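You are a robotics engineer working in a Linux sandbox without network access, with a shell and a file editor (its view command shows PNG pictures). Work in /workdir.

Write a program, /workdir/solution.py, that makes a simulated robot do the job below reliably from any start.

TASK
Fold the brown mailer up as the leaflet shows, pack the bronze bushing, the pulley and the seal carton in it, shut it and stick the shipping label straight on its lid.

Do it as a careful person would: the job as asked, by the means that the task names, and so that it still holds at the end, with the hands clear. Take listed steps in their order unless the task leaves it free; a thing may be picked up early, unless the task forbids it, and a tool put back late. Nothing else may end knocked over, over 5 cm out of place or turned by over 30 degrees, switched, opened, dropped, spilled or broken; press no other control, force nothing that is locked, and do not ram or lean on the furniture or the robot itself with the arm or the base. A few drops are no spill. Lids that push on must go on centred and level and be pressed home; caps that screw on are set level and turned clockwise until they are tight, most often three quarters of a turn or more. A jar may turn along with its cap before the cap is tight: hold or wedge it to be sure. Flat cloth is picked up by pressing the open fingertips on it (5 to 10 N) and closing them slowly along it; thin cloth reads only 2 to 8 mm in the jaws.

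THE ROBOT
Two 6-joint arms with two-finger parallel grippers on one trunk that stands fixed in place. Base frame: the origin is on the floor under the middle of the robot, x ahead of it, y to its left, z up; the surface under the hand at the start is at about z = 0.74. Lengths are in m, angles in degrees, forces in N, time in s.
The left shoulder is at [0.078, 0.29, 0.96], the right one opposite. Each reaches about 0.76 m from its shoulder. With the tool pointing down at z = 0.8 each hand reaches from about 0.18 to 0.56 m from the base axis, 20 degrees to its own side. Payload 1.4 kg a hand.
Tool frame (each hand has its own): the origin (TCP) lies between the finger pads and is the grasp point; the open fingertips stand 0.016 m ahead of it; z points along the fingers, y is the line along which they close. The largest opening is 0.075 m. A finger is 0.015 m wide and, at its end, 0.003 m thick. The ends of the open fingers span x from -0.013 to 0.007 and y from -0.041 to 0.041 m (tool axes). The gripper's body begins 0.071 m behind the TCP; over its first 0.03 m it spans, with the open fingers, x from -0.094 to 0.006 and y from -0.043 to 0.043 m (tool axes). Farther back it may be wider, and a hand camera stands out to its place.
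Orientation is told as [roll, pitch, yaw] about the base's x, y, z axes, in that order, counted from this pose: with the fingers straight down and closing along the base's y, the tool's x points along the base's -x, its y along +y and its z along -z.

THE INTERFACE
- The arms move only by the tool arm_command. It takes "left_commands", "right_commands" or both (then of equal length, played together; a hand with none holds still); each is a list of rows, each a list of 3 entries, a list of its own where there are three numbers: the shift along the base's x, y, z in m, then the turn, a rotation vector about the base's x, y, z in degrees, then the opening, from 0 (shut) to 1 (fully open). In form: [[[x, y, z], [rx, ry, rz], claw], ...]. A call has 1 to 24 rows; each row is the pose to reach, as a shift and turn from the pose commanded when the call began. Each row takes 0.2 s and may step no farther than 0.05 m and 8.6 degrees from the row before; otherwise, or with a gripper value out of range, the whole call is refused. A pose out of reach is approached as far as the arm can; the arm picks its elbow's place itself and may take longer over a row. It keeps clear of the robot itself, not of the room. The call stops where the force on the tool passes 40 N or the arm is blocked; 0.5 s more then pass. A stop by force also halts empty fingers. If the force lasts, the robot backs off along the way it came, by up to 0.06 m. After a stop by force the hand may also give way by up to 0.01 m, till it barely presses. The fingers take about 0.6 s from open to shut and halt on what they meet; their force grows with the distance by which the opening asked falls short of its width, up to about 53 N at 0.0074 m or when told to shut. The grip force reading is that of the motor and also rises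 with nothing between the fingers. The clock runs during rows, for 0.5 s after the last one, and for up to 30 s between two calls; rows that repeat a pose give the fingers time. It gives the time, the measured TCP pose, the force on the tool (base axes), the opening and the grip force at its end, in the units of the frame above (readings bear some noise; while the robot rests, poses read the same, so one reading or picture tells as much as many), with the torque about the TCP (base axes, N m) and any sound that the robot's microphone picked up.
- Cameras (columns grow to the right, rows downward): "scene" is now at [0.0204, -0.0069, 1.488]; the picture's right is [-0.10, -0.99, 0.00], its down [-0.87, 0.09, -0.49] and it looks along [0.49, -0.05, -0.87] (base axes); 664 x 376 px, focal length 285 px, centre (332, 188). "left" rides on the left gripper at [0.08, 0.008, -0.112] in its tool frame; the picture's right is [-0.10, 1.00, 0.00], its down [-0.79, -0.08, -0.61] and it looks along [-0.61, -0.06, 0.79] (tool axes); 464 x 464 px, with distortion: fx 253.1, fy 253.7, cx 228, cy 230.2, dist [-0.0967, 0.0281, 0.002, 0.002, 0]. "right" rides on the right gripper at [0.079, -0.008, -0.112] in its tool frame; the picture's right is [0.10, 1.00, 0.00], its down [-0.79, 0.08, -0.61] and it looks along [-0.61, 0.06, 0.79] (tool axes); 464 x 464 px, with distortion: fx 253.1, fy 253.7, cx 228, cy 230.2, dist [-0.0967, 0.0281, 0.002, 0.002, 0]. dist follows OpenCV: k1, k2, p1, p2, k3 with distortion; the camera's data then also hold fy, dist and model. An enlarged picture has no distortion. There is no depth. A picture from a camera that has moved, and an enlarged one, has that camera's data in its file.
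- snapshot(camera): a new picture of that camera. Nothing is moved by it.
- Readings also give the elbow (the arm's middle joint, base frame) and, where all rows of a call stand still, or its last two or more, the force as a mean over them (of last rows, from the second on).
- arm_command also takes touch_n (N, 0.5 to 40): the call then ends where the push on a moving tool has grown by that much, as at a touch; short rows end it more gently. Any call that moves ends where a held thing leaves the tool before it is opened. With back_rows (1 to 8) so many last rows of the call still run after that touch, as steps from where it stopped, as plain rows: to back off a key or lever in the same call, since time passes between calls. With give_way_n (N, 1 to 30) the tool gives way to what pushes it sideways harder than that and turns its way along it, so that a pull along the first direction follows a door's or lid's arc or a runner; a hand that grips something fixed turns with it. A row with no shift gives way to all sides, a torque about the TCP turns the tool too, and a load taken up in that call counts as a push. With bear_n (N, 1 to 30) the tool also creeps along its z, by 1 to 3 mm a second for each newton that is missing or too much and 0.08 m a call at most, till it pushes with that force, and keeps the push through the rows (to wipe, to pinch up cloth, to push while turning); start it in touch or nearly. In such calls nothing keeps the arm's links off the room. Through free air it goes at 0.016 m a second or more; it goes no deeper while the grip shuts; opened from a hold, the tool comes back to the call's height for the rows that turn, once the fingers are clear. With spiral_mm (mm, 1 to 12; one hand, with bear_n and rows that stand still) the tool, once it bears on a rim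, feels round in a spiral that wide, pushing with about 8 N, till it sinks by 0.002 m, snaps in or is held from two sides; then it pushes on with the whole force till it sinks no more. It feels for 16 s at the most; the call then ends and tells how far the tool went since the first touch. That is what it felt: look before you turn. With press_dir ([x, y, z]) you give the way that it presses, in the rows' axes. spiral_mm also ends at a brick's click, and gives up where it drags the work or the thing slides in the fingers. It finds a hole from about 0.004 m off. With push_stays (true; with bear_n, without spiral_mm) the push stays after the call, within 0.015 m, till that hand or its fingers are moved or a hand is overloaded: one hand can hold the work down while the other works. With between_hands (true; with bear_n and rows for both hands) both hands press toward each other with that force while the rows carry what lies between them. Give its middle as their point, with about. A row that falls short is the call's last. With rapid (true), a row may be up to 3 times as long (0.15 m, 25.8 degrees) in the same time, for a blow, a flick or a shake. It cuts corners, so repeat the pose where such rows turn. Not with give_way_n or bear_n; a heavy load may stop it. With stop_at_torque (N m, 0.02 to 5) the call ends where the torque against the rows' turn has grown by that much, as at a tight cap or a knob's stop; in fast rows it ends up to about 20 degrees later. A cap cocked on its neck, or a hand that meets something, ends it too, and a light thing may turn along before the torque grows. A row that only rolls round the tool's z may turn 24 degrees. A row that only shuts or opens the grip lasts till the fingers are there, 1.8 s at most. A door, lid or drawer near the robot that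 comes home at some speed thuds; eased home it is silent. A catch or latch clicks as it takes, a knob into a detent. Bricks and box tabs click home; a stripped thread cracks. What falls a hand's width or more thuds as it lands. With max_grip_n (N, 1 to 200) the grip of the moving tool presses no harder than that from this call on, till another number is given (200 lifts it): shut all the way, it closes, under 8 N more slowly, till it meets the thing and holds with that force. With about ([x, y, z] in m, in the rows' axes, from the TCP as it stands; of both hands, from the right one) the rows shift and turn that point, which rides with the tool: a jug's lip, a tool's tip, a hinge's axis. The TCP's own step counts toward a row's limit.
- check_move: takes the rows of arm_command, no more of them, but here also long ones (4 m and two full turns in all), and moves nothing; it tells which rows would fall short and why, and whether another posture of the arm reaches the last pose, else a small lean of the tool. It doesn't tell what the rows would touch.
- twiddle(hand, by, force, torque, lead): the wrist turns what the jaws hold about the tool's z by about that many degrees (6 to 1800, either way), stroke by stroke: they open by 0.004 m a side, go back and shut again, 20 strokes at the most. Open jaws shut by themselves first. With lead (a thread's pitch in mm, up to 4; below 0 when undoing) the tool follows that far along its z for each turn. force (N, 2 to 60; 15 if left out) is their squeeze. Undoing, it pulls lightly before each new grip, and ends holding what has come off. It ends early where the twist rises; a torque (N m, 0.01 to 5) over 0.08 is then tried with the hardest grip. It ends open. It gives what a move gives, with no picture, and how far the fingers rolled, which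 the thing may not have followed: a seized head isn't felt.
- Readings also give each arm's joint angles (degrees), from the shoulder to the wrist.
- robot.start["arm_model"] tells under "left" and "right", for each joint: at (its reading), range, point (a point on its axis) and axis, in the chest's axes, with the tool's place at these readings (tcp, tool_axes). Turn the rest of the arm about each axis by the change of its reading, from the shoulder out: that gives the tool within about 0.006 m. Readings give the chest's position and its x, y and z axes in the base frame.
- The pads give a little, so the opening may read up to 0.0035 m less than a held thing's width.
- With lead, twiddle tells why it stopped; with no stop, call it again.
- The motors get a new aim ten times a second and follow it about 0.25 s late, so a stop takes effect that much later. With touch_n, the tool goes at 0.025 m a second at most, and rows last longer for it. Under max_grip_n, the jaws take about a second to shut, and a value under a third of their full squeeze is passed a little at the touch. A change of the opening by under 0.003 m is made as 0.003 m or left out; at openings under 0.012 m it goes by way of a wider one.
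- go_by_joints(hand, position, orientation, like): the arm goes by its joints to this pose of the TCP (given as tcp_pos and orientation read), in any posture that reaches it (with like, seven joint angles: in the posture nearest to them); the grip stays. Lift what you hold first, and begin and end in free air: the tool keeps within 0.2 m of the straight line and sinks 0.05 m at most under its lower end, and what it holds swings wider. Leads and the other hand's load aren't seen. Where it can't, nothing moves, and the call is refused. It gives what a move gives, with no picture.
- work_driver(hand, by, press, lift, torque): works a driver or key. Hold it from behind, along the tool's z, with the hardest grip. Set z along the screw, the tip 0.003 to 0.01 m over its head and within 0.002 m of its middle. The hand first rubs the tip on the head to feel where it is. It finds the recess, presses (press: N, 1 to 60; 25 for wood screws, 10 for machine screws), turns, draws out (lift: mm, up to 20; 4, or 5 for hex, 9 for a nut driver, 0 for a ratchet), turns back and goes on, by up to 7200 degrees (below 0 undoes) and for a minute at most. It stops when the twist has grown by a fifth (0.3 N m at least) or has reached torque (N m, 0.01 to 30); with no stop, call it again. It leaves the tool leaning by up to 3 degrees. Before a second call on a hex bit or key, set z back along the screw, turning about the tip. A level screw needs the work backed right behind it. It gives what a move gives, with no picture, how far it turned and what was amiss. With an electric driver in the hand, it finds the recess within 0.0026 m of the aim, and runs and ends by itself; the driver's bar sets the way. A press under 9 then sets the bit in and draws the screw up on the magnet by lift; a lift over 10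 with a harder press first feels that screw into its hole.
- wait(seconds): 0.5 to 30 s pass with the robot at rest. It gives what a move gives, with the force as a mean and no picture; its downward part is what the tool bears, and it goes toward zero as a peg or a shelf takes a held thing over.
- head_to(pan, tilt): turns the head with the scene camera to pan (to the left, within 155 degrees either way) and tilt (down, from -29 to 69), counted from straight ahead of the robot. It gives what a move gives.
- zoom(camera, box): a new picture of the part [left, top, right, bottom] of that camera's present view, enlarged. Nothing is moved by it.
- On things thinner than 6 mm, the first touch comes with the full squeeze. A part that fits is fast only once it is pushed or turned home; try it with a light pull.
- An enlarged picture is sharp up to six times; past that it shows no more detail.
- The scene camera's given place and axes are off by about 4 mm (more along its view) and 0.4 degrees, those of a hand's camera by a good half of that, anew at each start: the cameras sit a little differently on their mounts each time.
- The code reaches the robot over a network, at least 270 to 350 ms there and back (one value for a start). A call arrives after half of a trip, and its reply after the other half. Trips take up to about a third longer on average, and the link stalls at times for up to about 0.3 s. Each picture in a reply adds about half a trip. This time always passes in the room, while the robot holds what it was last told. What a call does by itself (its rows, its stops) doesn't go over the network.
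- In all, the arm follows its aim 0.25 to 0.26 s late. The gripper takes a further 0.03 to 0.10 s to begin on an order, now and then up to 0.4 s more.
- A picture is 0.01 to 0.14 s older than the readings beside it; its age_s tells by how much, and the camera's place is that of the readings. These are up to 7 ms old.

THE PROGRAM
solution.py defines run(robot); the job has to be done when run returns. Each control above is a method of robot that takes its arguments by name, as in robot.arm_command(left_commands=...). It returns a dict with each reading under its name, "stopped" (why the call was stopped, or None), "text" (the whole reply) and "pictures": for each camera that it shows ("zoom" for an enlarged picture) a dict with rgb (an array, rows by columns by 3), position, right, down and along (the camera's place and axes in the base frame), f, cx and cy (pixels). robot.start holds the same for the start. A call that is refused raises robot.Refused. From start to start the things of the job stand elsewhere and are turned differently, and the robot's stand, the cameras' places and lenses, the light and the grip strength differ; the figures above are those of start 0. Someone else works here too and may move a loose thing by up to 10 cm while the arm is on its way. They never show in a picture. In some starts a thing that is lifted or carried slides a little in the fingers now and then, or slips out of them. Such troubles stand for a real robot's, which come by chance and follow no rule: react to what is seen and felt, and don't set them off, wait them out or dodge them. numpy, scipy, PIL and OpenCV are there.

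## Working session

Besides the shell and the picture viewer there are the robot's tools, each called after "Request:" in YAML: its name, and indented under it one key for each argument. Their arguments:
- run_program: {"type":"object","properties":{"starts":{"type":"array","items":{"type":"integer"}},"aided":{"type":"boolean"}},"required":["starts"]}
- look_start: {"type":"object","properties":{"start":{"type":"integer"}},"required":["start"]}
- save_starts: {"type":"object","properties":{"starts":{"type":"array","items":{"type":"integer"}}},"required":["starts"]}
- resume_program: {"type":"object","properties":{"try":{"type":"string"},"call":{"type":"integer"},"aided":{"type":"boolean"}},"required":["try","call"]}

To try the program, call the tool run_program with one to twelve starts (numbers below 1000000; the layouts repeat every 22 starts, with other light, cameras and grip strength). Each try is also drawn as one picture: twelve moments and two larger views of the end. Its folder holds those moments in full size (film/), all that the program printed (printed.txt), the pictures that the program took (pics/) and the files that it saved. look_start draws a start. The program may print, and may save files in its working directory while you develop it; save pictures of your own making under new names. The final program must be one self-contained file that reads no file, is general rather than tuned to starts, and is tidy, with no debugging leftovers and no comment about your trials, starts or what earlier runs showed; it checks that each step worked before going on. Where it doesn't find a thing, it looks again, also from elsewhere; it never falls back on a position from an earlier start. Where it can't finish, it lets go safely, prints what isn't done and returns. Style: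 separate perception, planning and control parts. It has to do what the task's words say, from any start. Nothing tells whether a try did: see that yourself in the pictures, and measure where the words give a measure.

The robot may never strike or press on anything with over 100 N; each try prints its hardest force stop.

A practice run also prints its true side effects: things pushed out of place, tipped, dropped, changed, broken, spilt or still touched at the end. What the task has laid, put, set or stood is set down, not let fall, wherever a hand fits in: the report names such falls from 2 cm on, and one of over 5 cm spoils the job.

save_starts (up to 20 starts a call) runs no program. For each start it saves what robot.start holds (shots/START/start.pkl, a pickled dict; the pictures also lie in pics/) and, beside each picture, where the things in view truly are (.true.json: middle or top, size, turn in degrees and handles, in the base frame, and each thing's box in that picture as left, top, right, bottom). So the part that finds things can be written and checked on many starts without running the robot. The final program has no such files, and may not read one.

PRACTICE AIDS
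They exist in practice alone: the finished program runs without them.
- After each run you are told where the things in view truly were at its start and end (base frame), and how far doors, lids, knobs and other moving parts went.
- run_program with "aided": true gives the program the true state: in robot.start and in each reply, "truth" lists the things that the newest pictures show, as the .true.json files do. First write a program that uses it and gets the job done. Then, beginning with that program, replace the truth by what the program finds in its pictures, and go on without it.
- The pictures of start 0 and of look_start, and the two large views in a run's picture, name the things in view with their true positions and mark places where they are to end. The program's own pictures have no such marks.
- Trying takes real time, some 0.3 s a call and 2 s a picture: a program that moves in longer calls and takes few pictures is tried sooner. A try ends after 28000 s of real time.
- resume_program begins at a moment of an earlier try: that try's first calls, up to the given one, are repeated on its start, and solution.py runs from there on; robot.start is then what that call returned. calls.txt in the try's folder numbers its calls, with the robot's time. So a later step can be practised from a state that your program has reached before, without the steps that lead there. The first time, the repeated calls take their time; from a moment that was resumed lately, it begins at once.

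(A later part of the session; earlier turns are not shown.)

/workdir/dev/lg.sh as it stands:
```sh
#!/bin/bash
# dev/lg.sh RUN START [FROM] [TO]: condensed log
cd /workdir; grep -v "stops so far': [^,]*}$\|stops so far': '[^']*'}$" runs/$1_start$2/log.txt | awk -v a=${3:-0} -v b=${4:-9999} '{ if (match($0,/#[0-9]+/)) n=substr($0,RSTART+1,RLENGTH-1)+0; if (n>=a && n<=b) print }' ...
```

Request:
run_program:
  starts: [4,15,21,32,22,24,29,31,35,36,39,42]
  aided: true

```text
start 4: the program ran to its end; ended at 492 s after 220 calls; force stops 0; side effects: none; picture: runs/110_start4/film.png
truly, at the start (base frame, m): brown mailer middle [0.361, 0.098, 0.741], turned -127.0 degrees; bronze bushing middle [0.416, 0.391, 0.749], turned 8.0 degrees; brown mailer inside top [0.364, 0.095, 0.743], turned -127.0 degrees; pulley middle [0.605, 0.334, 0.748], turned 37.0 degrees; seal carton middle [0.317, 0.54, 0.748], turned 86.0 degrees; shipping label middle [0.507, -0.196, 0.815], turned -69.0 degrees; brown mailer left front ear middle [0.363, 0.236, 0.741], turned to -0.0 degrees (shut 90.0, open 0.0); label feeder middle [0.551, -0.179, 0.777], turned -69.0 degrees; brown mailer left wall top middle [0.456, 0.226, 0.741], turned to -0.0 degrees (shut 90.0, open 0.0); brown mailer left inner wall middle [0.477, 0.253, 0.741], turned to -0.0 degrees (shut 90.0, open 0.0); brown mailer left outer wall middle [0.435, 0.198, 0.741], turned to -0.0 degrees (shut 90.0, open 0.0); brown mailer front wall middle [0.294, 0.147, 0.741], turned to 0.0 degrees (shut 90.0, open 0.0); brown mailer right lid wing middle [0.429, -0.085, 0.741], turned to 0.0 degrees (shut 90.0, open 0.0); brown mailer right inner wall middle [0.245, -0.058, 0.741], turned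 to -0.0 degrees (shut 90.0, open 0.0); brown mailer right back ear middle [0.359, -0.041, 0.741], turned to 0.0 degrees (shut 90.0, open 0.0); brown mailer right wall top middle [0.265, -0.031, 0.741], turned to -0.0 degrees (shut 90.0, open 0.0)
truly, at the end (base frame, m): brown mailer middle [0.404, 0.112, 0.742], turned -64.0 degrees; bronze bushing middle [0.45, 0.531, 0.749], turned 25.0 degrees; brown mailer inside top [0.408, 0.113, 0.743], turned -64.0 degrees; pulley middle [0.39, 0.592, 0.748], turned 91.0 degrees; seal carton middle [0.317, 0.54, 0.748], turned 86.0 degrees; shipping label middle [0.507, -0.196, 0.815], turned -69.0 degrees; brown mailer left inner wall middle [0.32, 0.286, 0.742], turned to 0.0 degrees (shut 90.0, open 0.0); brown mailer left wall top middle [0.334, 0.256, 0.742], turned to -0.0 degrees (shut 90.0, open 0.0); brown mailer left outer wall middle [0.35, 0.224, 0.742], turned to 0.0 degrees (shut 90.0, open 0.0); brown mailer left back ear middle [0.428, 0.249, 0.742], turned to 0.0 degrees (shut 90.0, open 0.0); brown mailer left front ear middle [0.282, 0.177, 0.742], turned to 0.0 degrees (shut 90.0, open 0.0); brown mailer left lid wing middle [0.506, 0.278, 0.742], turned to 0.0 degrees (shut 90.0, open 0.0)
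truly, parts that move: brown mailer left front ear turns from 90 (shut) to 0 (open) degrees: -0 at the start, -0 to -0 on the way, 0 at the end; brown mailer left wall top turns from 90 (shut) to 0 (open) degrees: -0 at the start, -0 to -0 on the way, -0 at the end; brown mailer left inner wall turns from 90 (shut) to 0 (open) degrees: -0 at the start, -0 to -0 on the way, 0 at the end; brown mailer left outer wall turns from 90 (shut) to 0 (open) degrees: -0 at the start, -0 to -0 on the way, 0 at the end; brown mailer front wall turns from 90 (shut) to 0 (open) degrees: 0 at the start, 0 to 0 on the way, 0 at the end; brown mailer right lid wing turns from 90 (shut) to 0 (open) degrees: 0 at the start, 0 to 0.1 on the way, 0.1 at the end; brown mailer right inner wall turns from 90 (shut) to 0 (open) degrees: -0 at the start, -0 to -0 on the way, 0 at the end; brown mailer right back ear turns from 90 (shut) to 0 (open) degrees: 0 at the start, 0 to 0.1 on the way, 0.1 at the end

start 15: the program ran to its end; ended at 2103 s after 874 calls; force stops 1, the hardest at 40 N; side effects: none; picture: runs/110_start15/film.png
truly, at the start (base frame, m): brown mailer middle [0.461, 0.135, 0.741], turned -95.0 degrees; bronze bushing middle [0.581, 0.303, 0.749], turned 83.0 degrees; brown mailer inside top [0.465, 0.135, 0.743], turned -95.0 degrees; pulley middle [0.745, 0.274, 0.748], turned 18.0 degrees; seal carton middle [0.511, 0.436, 0.748], turned -37.0 degrees; shipping label middle [0.412, -0.253, 0.815], turned -114.0 degrees; brown mailer left front ear middle [0.39, 0.255, 0.741], turned to -0.0 degrees (shut 90.0, open 0.0); brown mailer right front ear middle [0.369, 0.031, 0.741], turned to -0.0 degrees (shut 90.0, open 0.0); brown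 mailer left wall top middle [0.476, 0.294, 0.741], turned to -0.0 degrees (shut 90.0, open 0.0); brown mailer left outer wall middle [0.473, 0.26, 0.741], turned to -0.0 degrees (shut 90.0, open 0.0); brown mailer left inner wall middle [0.479, 0.328, 0.741], turned to -0.0 degrees (shut 90.0, open 0.0); brown mailer front wall middle [0.379, 0.143, 0.741], turned to 0.0 degrees (shut 90.0, open 0.0); brown mailer right wall top middle [0.446, -0.024, 0.741], turned to -0.0 degrees (shut 90.0, open 0.0); brown mailer right outer wall middle [0.449, 0.011, 0.741], turned to -0.0 degrees (shut 90.0, open 0.0); brown mailer right inner wall middle [0.443, -0.058, 0.741], turned to -0.0 degrees (shut 90.0, open 0.0); brown mailer left back ear middle [0.553, 0.239, 0.741], turned to 0.0 degrees (shut 90.0, open 0.0)
truly, at the end (base frame, m): brown mailer middle [0.405, 0.037, 0.741], turned -91.0 degrees; bronze bushing middle [0.414, 0.086, 0.752], turned 100.0 degrees; shipping label middle [0.407, 0.011, 0.804], turned -93.0 degrees; label feeder middle [0.456, -0.273, 0.777], turned -114.0 degrees; brown mailer left wall top middle [0.407, 0.127, 0.805], turned to 81.0 degrees (shut 90.0, open 0.0); brown mailer left outer wall middle [0.407, 0.131, 0.773], turned to 89.6 degrees (shut 90.0, open 0.0)
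truly, parts that move: brown mailer left front ear turns from 90 (shut) to 0 (open) degrees: -0 at the start, -78.7 to 172 on the way, 89.5 at the end; brown mailer right front ear turns from 90 (shut) to 0 (open) degrees: -0 at the start, -78.7 to 172 on the way, 89.5 at the end; brown mailer left wall top turns from 90 (shut) to 0 (open) degrees: -0 at the start, -0 to 98.3 on the way, 81 at the end; brown mailer left outer wall turns from 90 (shut) to 0 (open) degrees: -0 at the start, -1.9 to 90.6 on the way, 89.6 at the end; brown mailer left inner wall turns from 90 (shut) to 0 (open) degrees: -0 at the start, -0 to 109.9 on the way, 98.2 at the end; brown mailer front wall turns from 90 (shut) to 0 (open) degrees: 0 at the start, 0 to 161.2 on the way, 89.2 at the end; brown mailer right wall top turns from 90 (shut) to 0 (open) degrees: -0 at the start, -0 to 94.6 on the way, 81 at the end; brown mailer right outer wall turns from 90 (shut) to 0 (open) degrees: -0 at the start, -0.1 to 90.6 on the way, 89.6 at the end

start 21: the program ran to its end; ended at 531 s after 235 calls; force stops 0; side effects: none; picture: runs/110_start21/film.png
truly, at the start (base frame, m): brown mailer middle [0.494, -0.153, 0.741], turned 26.0 degrees; bronze bushing middle [0.506, 0.258, 0.749], turned 156.0 degrees; brown mailer inside top [0.493, -0.149, 0.743], turned 26.0 degrees; pulley middle [0.532, 0.158, 0.748], turned 57.0 degrees; seal carton middle [0.312, 0.337, 0.748], turned 2.0 degrees; shipping label middle [0.389, -0.375, 0.815], turned -84.0 degrees; brown mailer left back ear middle [0.357, -0.129, 0.741], turned to 0.0 degrees (shut 90.0, open 0.0); brown mailer left outer wall middle [0.382, -0.207, 0.741], turned to -0.0 degrees (shut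 90.0, open 0.0); brown mailer left wall top middle [0.35, -0.223, 0.741], turned to -0.0 degrees (shut 90.0, open 0.0); brown mailer left inner wall middle [0.32, -0.237, 0.741], turned to -0.0 degrees (shut 90.0, open 0.0); brown mailer left lid wing middle [0.328, -0.051, 0.741], turned to 0.0 degrees (shut 90.0, open 0.0); brown mailer left front ear middle [0.429, -0.275, 0.741], turned to -0.0 degrees (shut 90.0, open 0.0); brown mailer back wall middle [0.458, -0.078, 0.741], turned to -0.0 degrees (shut 90.0, open 0.0); brown mailer tuck flap middle [0.388, 0.065, 0.741], turned to -0.0 degrees (shut 90.0, open 0.0); brown mailer lid middle [0.422, -0.005, 0.741], turned to -0.0 degrees (shut 90.0, open 0.0); label feeder middle [0.436, -0.37, 0.777], turned -84.0 degrees
truly, at the end (base frame, m): brown mailer middle [0.371, 0.041, 0.742], turned -61.0 degrees; bronze bushing middle [0.535, 0.379, 0.749], turned 173.0 degrees; brown mailer inside top [0.375, 0.043, 0.743], turned -61.0 degrees; pulley middle [0.345, 0.498, 0.748], turned 107.0 degrees; seal carton middle [0.492, 0.502, 0.748], turned -72.0 degrees; shipping label middle [0.389, -0.375, 0.815], turned -84.0 degrees; label feeder middle [0.436, -0.37, 0.777], turned -84.0 degrees; brown mailer left inner wall middle [0.276, 0.21, 0.742], turned to -0.0 degrees (shut 90.0, open 0.0); brown mailer left wall top middle [0.293, 0.18, 0.742], turned to 0.1 degrees (shut 90.0, open 0.0); brown mailer left back ear middle [0.387, 0.179, 0.742], turned to 0.0 degrees (shut 90.0, open 0.0); brown mailer left lid wing middle [0.463, 0.213, 0.742], turned to 0.2 degrees (shut 90.0, open 0.0); brown mailer left outer wall middle [0.31, 0.15, 0.742], turned to 0.0 degrees (shut 90.0, open 0.0)
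truly, parts that move: brown mailer left back ear turns from 90 (shut) to 0 (open) degrees: 0 at the start, 0 to 0 on the way, 0 at the end; brown mailer left outer wall turns from 90 (shut) to 0 (open) degrees: -0 at the start, -0 to -0 on the way, 0 at the end; brown mailer left wall top turns from 90 (shut) to 0 (open) degrees: -0 at the start, -0 to 0.2 on the way, 0.1 at the end; brown mailer left inner wall turns from 90 (shut) to 0 (open) degrees: -0 at the start, -0 to -0 on the way, -0 at the end; brown mailer left lid wing turns from 90 (shut) to 0 (open) degrees: 0 at the start, 0 to 0.2 on the way, 0.2 at the end; brown mailer left front ear turns from 90 (shut) to 0 (open) degrees: -0 at the start, -0.1 to 0.2 on the way, 0.2 at the end; brown mailer back wall turns from 90 (shut) to 0 (open) degrees: -0 at the start, -0 to -0 on the way, -0 at the end; brown mailer tuck flap turns from 90 (shut) to 0 (open) degrees: -0 at the start, -0.3 to 0.5 on the way, 0.1 at the end

start 32: the program ran to its end; ended at 1998 s after 831 calls; force stops 0; side effects: mp box on the floor; picture: runs/110_start32/film.png
truly, at the start (base frame, m): brown mailer middle [0.492, 0.093, 0.741], turned -76.0 degrees; bronze bushing middle [0.465, 0.484, 0.749], turned 74.0 degrees; brown mailer inside top [0.496, 0.094, 0.743], turned -76.0 degrees; pulley middle [0.456, 0.388, 0.748], turned -90.0 degrees; seal carton middle [0.572, 0.316, 0.748], turned 110.0 degrees; shipping label middle [0.572, -0.245, 0.815], turned -80.0 degrees; brown mailer front wall middle [0.412, 0.073, 0.741], turned to 0.0 degrees (shut 90.0, open 0.0); brown mailer right front ear middle [0.441, -0.036, 0.741], turned to -0.0 degrees (shut 90.0, open 0.0); brown mailer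 left front ear middle [0.386, 0.182, 0.741], turned to -0.0 degrees (shut 90.0, open 0.0); brown mailer right outer wall middle [0.523, -0.028, 0.741], turned to -0.0 degrees (shut 90.0, open 0.0); brown mailer right wall top middle [0.532, -0.062, 0.741], turned to -0.0 degrees (shut 90.0, open 0.0); brown mailer right inner wall middle [0.54, -0.094, 0.741], turned to -0.0 degrees (shut 90.0, open 0.0); brown mailer left outer wall middle [0.461, 0.215, 0.741], turned to -0.0 degrees (shut 90.0, open 0.0); brown mailer left wall top middle [0.453, 0.248, 0.741], turned to -0.0 degrees (shut 90.0, open 0.0); brown mailer back wall middle [0.573, 0.114, 0.741], turned to -0.0 degrees (shut 90.0, open 0.0); brown mailer right back ear middle [0.599, 0.004, 0.741], turned to 0.0 degrees (shut 90.0, open 0.0)
truly, at the end (base frame, m): brown mailer middle [0.22, 0.012, 0.021], turned -109.0 degrees; bronze bushing middle [0.208, 0.07, 0.036], turned 118.0 degrees; brown mailer inside top [0.224, 0.01, 0.022], turned -109.0 degrees; pulley middle [0.246, -0.039, 0.062], turned 92.0 degrees; seal carton middle [0.229, 0.009, 0.054], turned 127.0 degrees; shipping label middle [0.572, -0.245, 0.815], turned -80.0 degrees
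truly, parts that move: brown mailer front wall turns from 90 (shut) to 0 (open) degrees: 0 at the start, 0 to 161.5 on the way, 89.3 at the end; brown mailer right front ear turns from 90 (shut) to 0 (open) degrees: -0 at the start, -78.9 to 172 on the way, 89.5 at the end; brown mailer left front ear turns from 90 (shut) to 0 (open) degrees: -0 at the start, -78.9 to 172 on the way, 89.5 at the end; brown mailer right outer wall turns from 90 (shut) to 0 (open) degrees: -0 at the start, -0.1 to 90.6 on the way, 89.6 at the end; brown mailer right wall top turns from 90 (shut) to 0 (open) degrees: -0 at the start, -0.7 to 98.2 on the way, 80.8 at the end; brown mailer right inner wall turns from 90 (shut) to 0 (open) degrees: -0 at the start, -0 to 106.4 on the way, 98.5 at the end; brown mailer left outer wall turns from 90 (shut) to 0 (open) degrees: -0 at the start, -0.1 to 90.6 on the way, 89.6 at the end; brown mailer left wall top turns from 90 (shut) to 0 (open) degrees: -0 at the start, -0 to 98.2 on the way, 80.1 at the end

start 22: the program ran to its end; ended at 2143 s after 912 calls; force stops 0; side effects: none; picture: runs/110_start22/film.png
truly, at the start (base frame, m): brown mailer middle [0.463, -0.066, 0.741], turned -105.0 degrees; bronze bushing middle [0.603, 0.104, 0.749], turned 174.0 degrees; brown mailer inside top [0.467, -0.067, 0.743], turned -105.0 degrees; pulley middle [0.301, 0.223, 0.748], turned 62.0 degrees; seal carton middle [0.385, 0.219, 0.748], turned -57.0 degrees; shipping label middle [0.402, -0.423, 0.815], turned -96.0 degrees; brown mailer right front ear middle [0.355, -0.153, 0.741], turned to -0.0 degrees (shut 90.0, open 0.0); brown mailer right outer wall middle [0.43, -0.187, 0.741], turned to -0.0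 degrees (shut 90.0, open 0.0); brown mailer right wall top middle [0.421, -0.22, 0.741], turned to -0.0 degrees (shut 90.0, open 0.0); brown mailer right inner wall middle [0.412, -0.253, 0.741], turned to -0.0 degrees (shut 90.0, open 0.0); brown mailer front wall middle [0.383, -0.044, 0.741], turned to 0.0 degrees (shut 90.0, open 0.0); brown mailer left front ear middle [0.414, 0.064, 0.741], turned to -0.0 degrees (shut 90.0, open 0.0); brown mailer right back ear middle [0.512, -0.196, 0.741], turned to 0.0 degrees (shut 90.0, open 0.0); brown mailer left inner wall middle [0.514, 0.121, 0.741], turned to -0.0 degrees (shut 90.0, open 0.0); brown mailer left wall top middle [0.505, 0.088, 0.741], turned to -0.0 degrees (shut 90.0, open 0.0); brown mailer left outer wall middle [0.496, 0.055, 0.741], turned to -0.0 degrees (shut 90.0, open 0.0)
truly, at the end (base frame, m): brown mailer middle [0.397, 0.042, 0.741], turned -91.0 degrees; bronze bushing middle [0.417, 0.092, 0.752], turned 78.0 degrees; shipping label middle [0.403, 0.021, 0.804], turned -92.0 degrees; label feeder middle [0.449, -0.428, 0.777], turned -96.0 degrees; brown mailer left wall top middle [0.4, 0.132, 0.805], turned to 81.2 degrees (shut 90.0, open 0.0); brown mailer left outer wall middle [0.4, 0.135, 0.773], turned to 89.6 degrees (shut 90.0, open 0.0); brown mailer left inner wall middle [0.4, 0.128, 0.775], turned to 98.1 degrees (shut 90.0, open 0.0); brown mailer left lid wing middle [0.401, 0.123, 0.779], turned to 93.3 degrees (shut 90.0, open 0.0)
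truly, parts that move: brown mailer right front ear turns from 90 (shut) to 0 (open) degrees: -0 at the start, -78.6 to 172 on the way, 89.5 at the end; brown mailer right outer wall turns from 90 (shut) to 0 (open) degrees: -0 at the start, -0.1 to 90.6 on the way, 89.7 at the end; brown mailer right wall top turns from 90 (shut) to 0 (open) degrees: -0 at the start, -0.5 to 91.9 on the way, 79.2 at the end; brown mailer right inner wall turns from 90 (shut) to 0 (open) degrees: -0 at the start, -0.1 to 111.1 on the way, 100.1 at the end; brown mailer front wall turns from 90 (shut) to 0 (open) degrees: 0 at the start, 0 to 161.2 on the way, 89.3 at the end; brown mailer left front ear turns from 90 (shut) to 0 (open) degrees: -0 at the start, -78.6 to 172 on the way, 89.5 at the end; brown mailer right back ear turns from 90 (shut) to 0 (open) degrees: 0 at the start, -70.5 to 168.6 on the way, 89.5 at the end; brown mailer left inner wall turns from 90 (shut) to 0 (open) degrees: -0 at the start, -0 to 107.9 on the way, 98.1 at the end

start 24: the program ran to its end; ended at 881 s after 566 calls; force stops 0; side effects: mp box on the floor; picture: runs/110_start24/film.png
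truly, at the start (base frame, m): brown mailer middle [0.478, 0.126, 0.741], turned -74.0 degrees; bronze bushing middle [0.454, 0.378, 0.749], turned 12.0 degrees; brown mailer inside top [0.482, 0.127, 0.743], turned -74.0 degrees; pulley middle [0.49, 0.514, 0.748], turned -50.0 degrees; seal carton middle [0.612, 0.481, 0.748], turned -83.0 degrees; shipping label middle [0.602, -0.249, 0.815], turned -85.0 degrees; brown mailer right front ear middle [0.431, -0.005, 0.741], turned to -0.0 degrees (shut 90.0, open 0.0); brown mailer front wall middle [0.399, 0.103, 0.741], turned to 0.0 degrees (shut 90.0, open 0.0); brown mailer right outer wall middle [0.513, 0.006, 0.741], turned to -0.0 degrees (shut 90.0, open 0.0); brown mailer right wall top middle [0.523, -0.028, 0.741], turned to -0.0 degrees (shut 90.0, open 0.0); brown mailer left front ear middle [0.368, 0.211, 0.741], turned to -0.0 degrees (shut 90.0, open 0.0); brown mailer right inner wall middle [0.532, -0.06, 0.741], turned to -0.0 degrees (shut 90.0, open 0.0); brown mailer left outer wall middle [0.443, 0.246, 0.741], turned to -0.0 degrees (shut 90.0, open 0.0); brown mailer right back ear middle [0.588, 0.041, 0.741], turned to 0.0 degrees (shut 90.0, open 0.0); brown mailer back wall middle [0.558, 0.149, 0.741], turned to -0.0 degrees (shut 90.0, open 0.0); brown mailer left wall top middle [0.434, 0.28, 0.741], turned to -0.0 degrees (shut 90.0, open 0.0)
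truly, at the end (base frame, m): brown mailer middle [0.281, -0.307, 0.002], turned 103.0 degrees; bronze bushing middle [0.535, 0.375, 0.749], turned 12.0 degrees; brown mailer inside top [0.277, -0.308, 0.003], turned 103.0 degrees; pulley middle [0.49, 0.514, 0.748], turned -50.0 degrees; seal carton middle [0.413, 0.552, 0.748], turned 15.0 degrees; shipping label middle [0.602, -0.249, 0.815], turned -85.0 degrees
truly, parts that move: brown mailer right front ear turns from 90 (shut) to 0 (open) degrees: -0 at the start, -0 to 0.6 on the way, 0.6 at the end; brown mailer front wall turns from 90 (shut) to 0 (open) degrees: 0 at the start, 0 to 0.2 on the way, 0.2 at the end; brown mailer right outer wall turns from 90 (shut) to 0 (open) degrees: -0 at the start, -0 to 0.4 on the way, 0.3 at the end; brown mailer right wall top turns from 90 (shut) to 0 (open) degrees: -0 at the start, -0 to -0 on the way, 0 at the end; brown mailer left front ear turns from 90 (shut) to 0 (open) degrees: -0 at the start, -0 to -0 on the way, 0 at the end; brown mailer right inner wall turns from 90 (shut) to 0 (open) degrees: -0 at the start, -0 to -0 on the way, 0 at the end; brown mailer left outer wall turns from 90 (shut) to 0 (open) degrees: -0 at the start, -0.1 to -0 on the way, -0 at the end; brown mailer right back ear turns from 90 (shut) to 0 (open) degrees: 0 at the start, 0 to 0.1 on the way, 0.1 at the end

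start 29: the program ran to its end; ended at 2325 s after 939 calls; force stops 0; side effects: none; picture: runs/110_start29/film.png
truly, at the start (base frame, m): brown mailer middle [0.376, -0.055, 0.742], turned -75.0 degrees; bronze bushing middle [0.508, 0.3, 0.749], turned -97.0 degrees; brown mailer inside top [0.38, -0.054, 0.743], turned -75.0 degrees; pulley middle [0.475, 0.395, 0.748], turned 72.0 degrees; seal carton middle [0.588, 0.158, 0.748], turned 143.0 degrees; shipping label middle [0.365, -0.341, 0.815], turned -98.0 degrees; brown mailer front wall middle [0.296, -0.077, 0.742], turned to -0.0 degrees (shut 90.0, open 0.0); brown mailer right front ear middle [0.326, -0.185, 0.742], turned to -0.0 degrees (shut 90.0, open 0.0); brown mailer right outer wall middle [0.408, -0.176, 0.742], turned to 0.0 degrees (shut 90.0, open 0.0); brown mailer right wall top middle [0.417, -0.21, 0.742], turned to -0.0 degrees (shut 90.0, open 0.0); brown mailer left front ear middle [0.268, 0.033, 0.742], turned to -0.0 degrees (shut 90.0, open 0.0); brown mailer back wall middle [0.456, -0.034, 0.741], turned to 0.0 degrees (shut 90.0, open 0.0); brown mailer left inner wall middle [0.326, 0.132, 0.742], turned to 0.0 degrees (shut 90.0, open 0.0); brown mailer right back ear middle [0.484, -0.143, 0.741], turned to 0.0 degrees (shut 90.0, open 0.0); brown mailer right inner wall middle [0.426, -0.243, 0.742], turned to -0.0 degrees (shut 90.0, open 0.0); brown mailer left outer wall middle [0.344, 0.066, 0.742], turned to -0.0 degrees (shut 90.0, open 0.0)
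truly, at the end (base frame, m): brown mailer middle [0.403, 0.036, 0.741], turned -90.0 degrees; bronze bushing middle [0.412, 0.088, 0.752], turned -84.0 degrees; shipping label middle [0.405, 0.011, 0.804], turned -91.0 degrees; label feeder middle [0.412, -0.348, 0.777], turned -98.0 degrees; brown mailer left wall top middle [0.403, 0.126, 0.805], turned to 81.5 degrees (shut 90.0, open 0.0); brown mailer left outer wall middle [0.403, 0.129, 0.773], turned to 89.6 degrees (shut 90.0, open 0.0)
truly, parts that move: brown mailer front wall turns from 90 (shut) to 0 (open) degrees: -0 at the start, -0 to 161.3 on the way, 89.3 at the end; brown mailer right front ear turns from 90 (shut) to 0 (open) degrees: -0 at the start, -78.7 to 172 on the way, 89.5 at the end; brown mailer right outer wall turns from 90 (shut) to 0 (open) degrees: 0 at the start, -0.1 to 90.6 on the way, 89.6 at the end; brown mailer right wall top turns from 90 (shut) to 0 (open) degrees: -0 at the start, -0.5 to 97.9 on the way, 81.3 at the end; brown mailer left front ear turns from 90 (shut) to 0 (open) degrees: -0 at the start, -78.7 to 172 on the way, 89.5 at the end; brown mailer back wall turns from 90 (shut) to 0 (open) degrees: 0 at the start, -0.1 to 159.2 on the way, 91.1 at the end; brown mailer left inner wall turns from 90 (shut) to 0 (open) degrees: 0 at the start, -0.2 to 109.9 on the way, 97.8 at the end; brown mailer right back ear turns from 90 (shut) to 0 (open) degrees: 0 at the start, -72.2 to 172 on the way, 89.5 at the end

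start 31: the program ran to its end; ended at 2373 s after 996 calls; force stops 2, the hardest at 40 N; side effects: none; picture: runs/110_start31/film.png
truly, at the start (base frame, m): brown mailer middle [0.39, -0.023, 0.741], turned -106.0 degrees; bronze bushing middle [0.387, 0.231, 0.749], turned 57.0 degrees; brown mailer inside top [0.394, -0.024, 0.743], turned -106.0 degrees; pulley middle [0.388, 0.328, 0.748], turned -35.0 degrees; seal carton middle [0.594, 0.126, 0.748], turned -97.0 degrees; shipping label middle [0.584, -0.354, 0.815], turned -116.0 degrees; brown mailer left front ear middle [0.344, 0.108, 0.741], turned to -0.0 degrees (shut 90.0, open 0.0); brown mailer left wall top middle [0.435, 0.13, 0.741], turned to -0.0 degrees (shut 90.0, open 0.0); brown mailer left inner wall middle [0.445, 0.163, 0.741], turned to -0.0 degrees (shut 90.0, open 0.0); brown mailer left outer wall middle [0.425, 0.097, 0.741], turned to -0.0 degrees (shut 90.0, open 0.0); brown mailer front wall middle [0.311, 0.0, 0.741], turned to 0.0 degrees (shut 90.0, open 0.0); brown mailer right inner wall middle [0.336, -0.209, 0.741], turned to -0.0 degrees (shut 90.0, open 0.0); brown mailer left back ear middle [0.5, 0.062, 0.741], turned to 0.0 degrees (shut 90.0, open 0.0); brown mailer right wall top middle [0.345, -0.177, 0.741], turned to -0.0 degrees (shut 90.0, open 0.0); brown mailer right outer wall middle [0.355, -0.143, 0.741], turned to -0.0 degrees (shut 90.0, open 0.0); brown mailer right front ear middle [0.28, -0.108, 0.741], turned to -0.0 degrees (shut 90.0, open 0.0)
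truly, at the end (base frame, m): brown mailer middle [0.415, 0.03, 0.741], turned -96.0 degrees; bronze bushing middle [0.428, 0.08, 0.752], turned 85.0 degrees; shipping label middle [0.42, 0.008, 0.804], turned -96.0 degrees; label feeder middle [0.627, -0.375, 0.777], turned -116.0 degrees; brown mailer left wall top middle [0.424, 0.12, 0.805], turned to 80.4 degrees (shut 90.0, open 0.0); brown mailer left front ear middle [0.395, 0.123, 0.772], turned to 89.5 degrees (shut 90.0, open 0.0)
truly, parts that move: brown mailer left front ear turns from 90 (shut) to 0 (open) degrees: -0 at the start, -76.6 to 172 on the way, 89.5 at the end; brown mailer left wall top turns from 90 (shut) to 0 (open) degrees: -0 at the start, -1 to 98.2 on the way, 80.4 at the end; brown mailer left inner wall turns from 90 (shut) to 0 (open) degrees: -0 at the start, -0 to 111 on the way, 98.9 at the end; brown mailer left outer wall turns from 90 (shut) to 0 (open) degrees: -0 at the start, -0.1 to 90.6 on the way, 89.6 at the end; brown mailer front wall turns from 90 (shut) to 0 (open) degrees: 0 at the start, 0 to 160.6 on the way, 89.3 at the end; brown mailer right inner wall turns from 90 (shut) to 0 (open) degrees: -0 at the start, -0.1 to 110.4 on the way, 97.2 at the end; brown mailer left back ear turns from 90 (shut) to 0 (open) degrees: 0 at the start, -54.3 to 172 on the way, 89.5 at the end; brown mailer right wall top turns from 90 (shut) to 0 (open) degrees: -0 at the start, -0.6 to 98.1 on the way, 82.1 at the end

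start 35: the program ran to its end; ended at 151 s after 67 calls; force stops 0; side effects: none; picture: runs/110_start35/film.png
truly, at the start (base frame, m): brown mailer middle [0.472, -0.017, 0.741], turned -102.0 degrees; bronze bushing middle [0.622, 0.334, 0.749], turned 112.0 degrees; brown mailer inside top [0.476, -0.018, 0.743], turned -102.0 degrees; pulley middle [0.439, 0.241, 0.748], turned 146.0 degrees; seal carton middle [0.596, 0.231, 0.748], turned -82.0 degrees; shipping label middle [0.499, -0.423, 0.815], turned -94.0 degrees; brown mailer right front ear middle [0.368, -0.109, 0.741], turned to -0.0 degrees (shut 90.0, open 0.0); brown mailer front wall middle [0.391, 0.001, 0.741], turned to 0.0 degrees (shut 90.0, open 0.0); brown mailer right outer wall middle [0.445, -0.139, 0.741], turned to -0.0 degrees (shut 90.0, open 0.0); brown mailer right wall top middle [0.438, -0.173, 0.741], turned to -0.0 degrees (shut 90.0, open 0.0); brown mailer right inner wall middle [0.43, -0.206, 0.741], turned to -0.0 degrees (shut 90.0, open 0.0); brown mailer right back ear middle [0.527, -0.145, 0.741], turned to 0.0 degrees (shut 90.0, open 0.0); brown mailer left front ear middle [0.417, 0.11, 0.741], turned to -0.0 degrees (shut 90.0, open 0.0); brown mailer back wall middle [0.553, -0.035, 0.741], turned to -0.0 degrees (shut 90.0, open 0.0); brown mailer left outer wall middle [0.499, 0.105, 0.741], turned to -0.0 degrees (shut 90.0, open 0.0); brown mailer right lid wing middle [0.61, -0.155, 0.741], turned to 0.0 degrees (shut 90.0, open 0.0)
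truly, at the end (base frame, m): brown mailer middle [0.472, -0.017, 0.741], turned -102.0 degrees; bronze bushing middle [0.622, 0.334, 0.749], turned 112.0 degrees; brown mailer inside top [0.476, -0.018, 0.743], turned -102.0 degrees; pulley middle [0.439, 0.241, 0.748], turned 146.0 degrees; seal carton middle [0.596, 0.231, 0.748], turned -82.0 degrees; shipping label middle [0.499, -0.423, 0.815], turned -94.0 degrees; label feeder middle [0.547, -0.427, 0.777], turned -94.0 degrees; brown mailer right inner wall middle [0.43, -0.206, 0.741], turned to -0.0 degrees (shut 90.0, open 0.0); brown mailer right wall top middle [0.438, -0.173, 0.741], turned to -0.0 degrees (shut 90.0, open 0.0)
truly, parts that move: brown mailer right front ear turns from 90 (shut) to 0 (open) degrees: -0 at the start, -0 to -0 on the way, -0 at the end; brown mailer front wall turns from 90 (shut) to 0 (open) degrees: 0 at the start, 0 to 0 on the way, 0 at the end; brown mailer right outer wall turns from 90 (shut) to 0 (open) degrees: -0 at the start, -0 to -0 on the way, -0 at the end; brown mailer right wall top turns from 90 (shut) to 0 (open) degrees: -0 at the start, -0 to -0 on the way, -0 at the end; brown mailer right inner wall turns from 90 (shut) to 0 (open) degrees: -0 at the start, -0 to -0 on the way, -0 at the end; brown mailer right back ear turns from 90 (shut) to 0 (open) degrees: 0 at the start, 0 to 0 on the way, 0 at the end; brown mailer left front ear turns from 90 (shut) to 0 (open) degrees: -0 at the start, -0 to -0 on the way, -0 at the end; brown mailer back wall turns from 90 (shut) to 0 (open) degrees: -0 at the start, -0 to -0 on the way, -0 at the end

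start 36: the program ran to its end; ended at 2047 s after 893 calls; force stops 0; side effects: none; picture: runs/110_start36/film.png
truly, at the start (base frame, m): brown mailer middle [0.425, -0.04, 0.741], turned -87.0 degrees; bronze bushing middle [0.616, 0.253, 0.749], turned 130.0 degrees; brown mailer inside top [0.429, -0.04, 0.743], turned -87.0 degrees; pulley middle [0.391, 0.333, 0.748], turned -80.0 degrees; seal carton middle [0.477, 0.256, 0.748], turned 62.0 degrees; shipping label middle [0.513, -0.358, 0.815], turned -93.0 degrees; brown mailer front wall middle [0.342, -0.044, 0.741], turned to 0.0 degrees (shut 90.0, open 0.0); brown mailer right front ear middle [0.349, -0.157, 0.741], turned to -0.0 degrees (shut 90.0, open 0.0); brown mailer left inner wall middle [0.414, 0.154, 0.741], turned to -0.0 degrees (shut 90.0, open 0.0); brown mailer left wall top middle [0.416, 0.12, 0.741], turned to -0.0 degrees (shut 90.0, open 0.0); brown mailer right outer wall middle [0.432, -0.165, 0.741], turned to -0.0 degrees (shut 90.0, open 0.0); brown mailer left front ear middle [0.337, 0.068, 0.741], turned to -0.0 degrees (shut 90.0, open 0.0); brown mailer right wall top middle [0.433, -0.2, 0.741], turned to -0.0 degrees (shut 90.0, open 0.0); brown mailer left outer wall middle [0.418, 0.085, 0.741], turned to -0.0 degrees (shut 90.0, open 0.0); brown mailer right inner wall middle [0.435, -0.233, 0.741], turned to -0.0 degrees (shut 90.0, open 0.0); brown mailer back wall middle [0.508, -0.035, 0.741], turned to -0.0 degrees (shut 90.0, open 0.0)
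truly, at the end (base frame, m): brown mailer middle [0.402, 0.032, 0.741], turned -90.0 degrees; bronze bushing middle [0.41, 0.085, 0.752], turned 117.0 degrees; shipping label middle [0.407, 0.007, 0.804], turned -91.0 degrees; label feeder middle [0.561, -0.36, 0.777], turned -93.0 degrees; brown mailer left wall top middle [0.403, 0.122, 0.805], turned to 81.3 degrees (shut 90.0, open 0.0); brown mailer left outer wall middle [0.403, 0.126, 0.773], turned to 89.6 degrees (shut 90.0, open 0.0); brown mailer left inner wall middle [0.403, 0.118, 0.775], turned to 98.0 degrees (shut 90.0, open 0.0)
truly, parts that move: brown mailer front wall turns from 90 (shut) to 0 (open) degrees: 0 at the start, 0 to 160.7 on the way, 89.3 at the end; brown mailer right front ear turns from 90 (shut) to 0 (open) degrees: -0 at the start, -76.9 to 172 on the way, 89.5 at the end; brown mailer left inner wall turns from 90 (shut) to 0 (open) degrees: -0 at the start, -0.1 to 110.2 on the way, 98 at the end; brown mailer left wall top turns from 90 (shut) to 0 (open) degrees: -0 at the start, -0.2 to 98.2 on the way, 81.3 at the end; brown mailer right outer wall turns from 90 (shut) to 0 (open) degrees: -0 at the start, -0.1 to 90.6 on the way, 89.6 at the end; brown mailer left front ear turns from 90 (shut) to 0 (open) degrees: -0 at the start, -76.9 to 172 on the way, 89.5 at the end; brown mailer right wall top turns from 90 (shut) to 0 (open) degrees: -0 at the start, -0 to 98.3 on the way, 79.8 at the end; brown mailer left outer wall turns from 90 (shut) to 0 (open) degrees: -0 at the start, -0.6 to 90.6 on the way, 89.6 at the end

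start 39: the program ran to its end; ended at 2192 s after 907 calls; force stops 1, the hardest at 41 N; side effects: none; picture: runs/110_start39/film.png
truly, at the start (base frame, m): brown mailer middle [0.355, 0.072, 0.741], turned -90.0 degrees; bronze bushing middle [0.327, 0.325, 0.749], turned 34.0 degrees; brown mailer inside top [0.359, 0.072, 0.743], turned -90.0 degrees; pulley middle [0.621, 0.294, 0.748], turned -5.0 degrees; seal carton middle [0.551, 0.303, 0.748], turned -72.0 degrees; shipping label middle [0.571, -0.268, 0.815], turned -58.0 degrees; brown mailer right front ear middle [0.273, -0.041, 0.741], turned to -0.0 degrees (shut 90.0, open 0.0); brown mailer right outer wall middle [0.355, -0.053, 0.741], turned to -0.0 degrees (shut 90.0, open 0.0); brown mailer right wall top middle [0.355, -0.088, 0.741], turned to -0.0 degrees (shut 90.0, open 0.0); brown mailer right inner wall middle [0.355, -0.122, 0.741], turned to -0.0 degrees (shut 90.0, open 0.0); brown mailer front wall middle [0.272, 0.071, 0.741], turned to -0.0 degrees (shut 90.0, open 0.0); brown mailer left wall top middle [0.354, 0.231, 0.741], turned to -0.0 degrees (shut 90.0, open 0.0); brown mailer left outer wall middle [0.354, 0.197, 0.741], turned to -0.0 degrees (shut 90.0, open 0.0); brown mailer left inner wall middle [0.354, 0.265, 0.741], turned to -0.0 degrees (shut 90.0, open 0.0); brown mailer left front ear middle [0.273, 0.184, 0.741], turned to -0.0 degrees (shut 90.0, open 0.0); brown mailer right back ear middle [0.436, -0.041, 0.741], turned to 0.0 degrees (shut 90.0, open 0.0)
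truly, at the end (base frame, m): brown mailer middle [0.391, 0.032, 0.741], turned -92.0 degrees; bronze bushing middle [0.398, 0.08, 0.752], turned 60.0 degrees; shipping label middle [0.396, 0.006, 0.804], turned -92.0 degrees; brown mailer left wall top middle [0.394, 0.122, 0.805], turned to 82.8 degrees (shut 90.0, open 0.0); brown mailer left outer wall middle [0.394, 0.125, 0.773], turned to 89.6 degrees (shut 90.0, open 0.0)
truly, parts that move: brown mailer right front ear turns from 90 (shut) to 0 (open) degrees: -0 at the start, -78.9 to 172 on the way, 89.5 at the end; brown mailer right outer wall turns from 90 (shut) to 0 (open) degrees: -0 at the start, -0.1 to 90.8 on the way, 89.6 at the end; brown mailer right wall top turns from 90 (shut) to 0 (open) degrees: -0 at the start, -0 to 96.7 on the way, 82.3 at the end; brown mailer right inner wall turns from 90 (shut) to 0 (open) degrees: -0 at the start, -0 to 111.1 on the way, 97 at the end; brown mailer front wall turns from 90 (shut) to 0 (open) degrees: -0 at the start, -0 to 161.6 on the way, 89.3 at the end; brown mailer left wall top turns from 90 (shut) to 0 (open) degrees: -0 at the start, -0.4 to 98.3 on the way, 82.8 at the end; brown mailer left outer wall turns from 90 (shut) to 0 (open) degrees: -0 at the start, -3.7 to 90.6 on the way, 89.6 at the end; brown mailer left inner wall turns from 90 (shut) to 0 (open) degrees: -0 at the start, -0 to 110.4 on the way, 96.5 at the end

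start 42: the program ran to its end; ended at 1986 s after 848 calls; force stops 0; side effects: none; picture: runs/110_start42/film.png
truly, at the start (base frame, m): brown mailer middle [0.454, -0.016, 0.741], turned -51.0 degrees; bronze bushing middle [0.544, 0.217, 0.749], turned 82.0 degrees; brown mailer inside top [0.457, -0.014, 0.743], turned -51.0 degrees; pulley middle [0.548, 0.332, 0.748], turned -159.0 degrees; seal carton middle [0.429, 0.252, 0.748], turned 4.0 degrees; shipping label middle [0.476, -0.384, 0.815], turned -94.0 degrees; brown mailer front wall middle [0.389, -0.068, 0.741], turned to 0.0 degrees (shut 90.0, open 0.0); brown mailer left front ear middle [0.32, 0.02, 0.741], turned to -0.0 degrees (shut 90.0, open 0.0); brown mailer right front ear middle [0.46, -0.155, 0.741], turned to -0.0 degrees (shut 90.0, open 0.0); brown mailer left outer wall middle [0.375, 0.081, 0.741], turned to -0.0 degrees (shut 90.0, open 0.0); brown mailer left wall top middle [0.354, 0.108, 0.741], turned to -0.0 degrees (shut 90.0, open 0.0); brown mailer right outer wall middle [0.532, -0.114, 0.741], turned to -0.0 degrees (shut 90.0, open 0.0); brown mailer left inner wall middle [0.332, 0.135, 0.741], turned to -0.0 degrees (shut 90.0, open 0.0); brown mailer back wall middle [0.518, 0.036, 0.741], turned to -0.0 degrees (shut 90.0, open 0.0); brown mailer right wall top middle [0.554, -0.141, 0.741], turned to -0.0 degrees (shut 90.0, open 0.0); brown mailer left back ear middle [0.447, 0.122, 0.741], turned to 0.0 degrees (shut 90.0, open 0.0)
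truly, at the end (base frame, m): brown mailer middle [0.395, 0.037, 0.741], turned -89.0 degrees; bronze bushing middle [0.411, 0.087, 0.752], turned 118.0 degrees; shipping label middle [0.398, 0.014, 0.804], turned -90.0 degrees; label feeder middle [0.524, -0.388, 0.777], turned -94.0 degrees; brown mailer left wall top middle [0.393, 0.128, 0.805], turned to 81.3 degrees (shut 90.0, open 0.0); brown mailer left outer wall middle [0.393, 0.131, 0.773], turned to 89.6 degrees (shut 90.0, open 0.0); brown mailer left inner wall middle [0.393, 0.124, 0.775], turned to 97.9 degrees (shut 90.0, open 0.0)
truly, parts that move: brown mailer front wall turns from 90 (shut) to 0 (open) degrees: 0 at the start, 0 to 161.2 on the way, 89.2 at the end; brown mailer left front ear turns from 90 (shut) to 0 (open) degrees: -0 at the start, -78.6 to 172 on the way, 89.5 at the end; brown mailer right front ear turns from 90 (shut) to 0 (open) degrees: -0 at the start, -78.6 to 172 on the way, 89.5 at the end; brown mailer left outer wall turns from 90 (shut) to 0 (open) degrees: -0 at the start, -0.5 to 90.6 on the way, 89.6 at the end; brown mailer left wall top turns from 90 (shut) to 0 (open) degrees: -0 at the start, -0.9 to 97.9 on the way, 81.3 at the end; brown mailer right outer wall turns from 90 (shut) to 0 (open) degrees: -0 at the start, -0.1 to 90.6 on the way, 89.6 at the end; brown mailer left inner wall turns from 90 (shut) to 0 (open) degrees: -0 at the start, -0 to 111 on the way, 97.9 at the end; brown mailer back wall turns from 90 (shut) to 0 (open) degrees: -0 at the start, -0 to 158.5 on the way, 91.2 at the end
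```

```bash
cd /workdir; for s in 4 15 21 32 22 24 29 31 35 36 39 42; do echo "--- $s"; grep -h "Trouble\|FAILED\|CRASH\|FINISHED" runs/110_start$s/log.txt | cut -c1-130 | uniq -c | head -12; done; dev/lg.sh 110 35 48 70 | cut -c1-150 | head -14; dev/lg.sh 110 24 45 230 | cut -c1-150 | head -30
```

```text
--- 4
      1 !! Trouble with setting the pulley aside: the pulley may have been moved
      5 !! Trouble with the tuck flap: a finger has slid over the flap
      1 FAILED the tuck flap did not come right
--- 15
      1 !! Trouble with setting the pulley aside: the pulley may have been moved
      1 !! Trouble with the left front ear: the left hand is held up
      1 !! Trouble with the left side wall: stopped in row 4 (right hand): the force on the tool passed its limit at 40 N (the readings ar
      1 FINISHED
--- 21
      1 !! Trouble with the tuck flap: a finger has slid over the flap
      1 FAILED the tuck flap did not come right
--- 32
      1 !! Trouble with the left front ear: the left hand is held up
      5 !! Trouble with the lid: the left hand has no room for its work
      1 FAILED the lid did not come right
--- 22
      3 !! Trouble with setting the bronze bushing aside: the bronze bushing is not square in the grip
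      1 !! Trouble with dragging the blank: the right hand cannot reach [ 0.6 -0.1  0.7]
      1 !! Trouble with the tuck flap: stopped in row 13 (left hand): the arm was blocked (hand on something outside); the commanded pose 
      1 FINISHED
--- 24
      1 !! Trouble with the tuck flap: stopped in row 13 (left hand): the arm was blocked (hand on something outside); the commanded pose 
      1 !! Trouble with the front wall: a finger has slid over the flap
      8   !! Trouble with dragging the blank: the right hand has no room for its work
      1 !! Trouble with the back wall: dragging the blank did not come right
      8   !! Trouble with dragging the blank: the right hand has no room for its work
      1 !! Trouble with the back wall: dragging the blank did not come right
      8   !! Trouble with dragging the blank: the right hand has no room for its work
      1 !! Trouble with the back wall: dragging the blank did not come right
      8   !! Trouble with dragging the blank: the right hand has no room for its work
      1 !! Trouble with the back wall: dragging the blank did not come right
      8   !! Trouble with dragging the blank: the right hand has no room for its work
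      1 !! Trouble with the back wall: dragging the blank did not come right
--- 29
      1 !! Trouble with the left front ear: the left hand is held up
      1 FINISHED
--- 31
      2 !! Trouble with the tuck flap: a finger has slid over the flap
      1 !! Trouble with the front wall: stopped in row 4 (left hand): the force on the tool passed its limit at 40 N (the readings are fro
      1 !! Trouble with the left front ear: the left hand is held up
      1 !! Trouble with the right side wall: stopped in row 4 (left hand): the force on the tool passed its limit at 40 N (the readings ar
      1 FINISHED
--- 35
      1 FAILED the pulley was not found
--- 36
      2 !! Trouble with setting the bronze bushing aside: the bronze bushing is not square in the grip
      1 !! Trouble with the left front ear: the left hand is held up
      1 FINISHED
--- 39
      1 !! Trouble with the front wall: stopped in row 12 (left hand): the force on the tool passed its limit at 41 N (the readings are fr
      1 !! Trouble with the left front ear: the left hand is held up
      1 !! Trouble with packing the pulley: the pulley is not square in the grip
      1 !! Trouble with packing the bronze bushing: stopped in row 5 (left hand): the held thing left the tool; the commanded pose is now 
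      1 FINISHED
--- 42
      1 !! Trouble with the left front ear: the left hand is held up
      1 FINISHED
#49 spot shipping label p16 (500,-424,-94) q1.00 true (499,-423,815,-94) tilt 0
#53 spot pulley p20 (437,242,-70) q0.47 true (439,241,748,146) tilt 0
#55 spot pulley p22 (437,242,6) q0.47 true (439,241,748,146) tilt 0
#57 spot pulley p24 (619,-431,-46) q0.17 true (439,241,748,146) tilt 0
#61 spot pulley p27 (439,242,-72) q0.46 true (439,241,748,146) tilt 0
#63 spot pulley p29 (439,242,26) q0.46 true (439,241,748,146) tilt 0
#65 spot pulley p31 (551,-493,-72) q0.09 true (439,241,748,146) tilt 0
FAILED the pulley was not found
calls 67 real 124 s
#53 look p24 5s (478,126,-74) d(-2,-4,-0)  
#53 == laying out the blank (106 s)
#53 > setting the seal carton aside
  carry take lean 28 put tilt 4 z [-0.52, 0.03, -0.85] x [0.9, 0.0, -0.5]
#77 look p29 3s (478,126,-74) d(-2,-3,-0)  
#77 > setting the bronze bushing aside
  carry take lean 0 put tilt 0 z [0.0, 0.0, -1.0] x [-1.0, 0.3, 0.0]
#100 look p33 1s (478,126,-74) d(-2,-4,-0)  
#100 > dragging the blank
#115 look p36 1s (442,57,-60) d(-3,-3,-0)  
#115 == folding the front and back walls (226 s)
#115 > the tuck flap
  pinch left [ -0. 214.] z [0.64, 0.0, -0.77] tilt 52 cost 6.2
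  #123 EXTRA {'stopped': 'stopped in row 13 (left hand): the arm was blocked (hand on something outside); the commanded pose is now the measured one'}
!! Trouble with the tuck flap: stopped in row 13 (left hand): the arm was blocked (hand on something outside); the commanded pose is now the measured 
#133 look p39 3s (395,73,-59) d(-2,-3,-0) tf=7 
#133 > the tuck flap
  pinch left [-30. 214.] z [0.34, 0.0, -0.94] tilt 52 cost 3.3
#145 look p41 1s (385,71,-59) d(-3,-3,-1) tf=30 
#145 > the front wall
  cost left 47 best_option<best_option
  pinch left [ 40. -52.] z [0.34, 0.0, -0.94] tilt 52 cost 47.1
  #150 EXTRA {'heard': 'thud, thud'}
!! Trouble with the front wall: a finger has slid over the flap
#161 look p45 5s (281,-307,103) d(-202,244,-159)  ERR fw+20
#161 > the back wall
  #161 > dragging the blank
    cost right inf plan_drag<drag
  !! Trouble with dragging the blank: the right hand has no room for its work
  #170 look p48 5s (281,-307,103) d(-200,244,-160)  ERR fw+20
```

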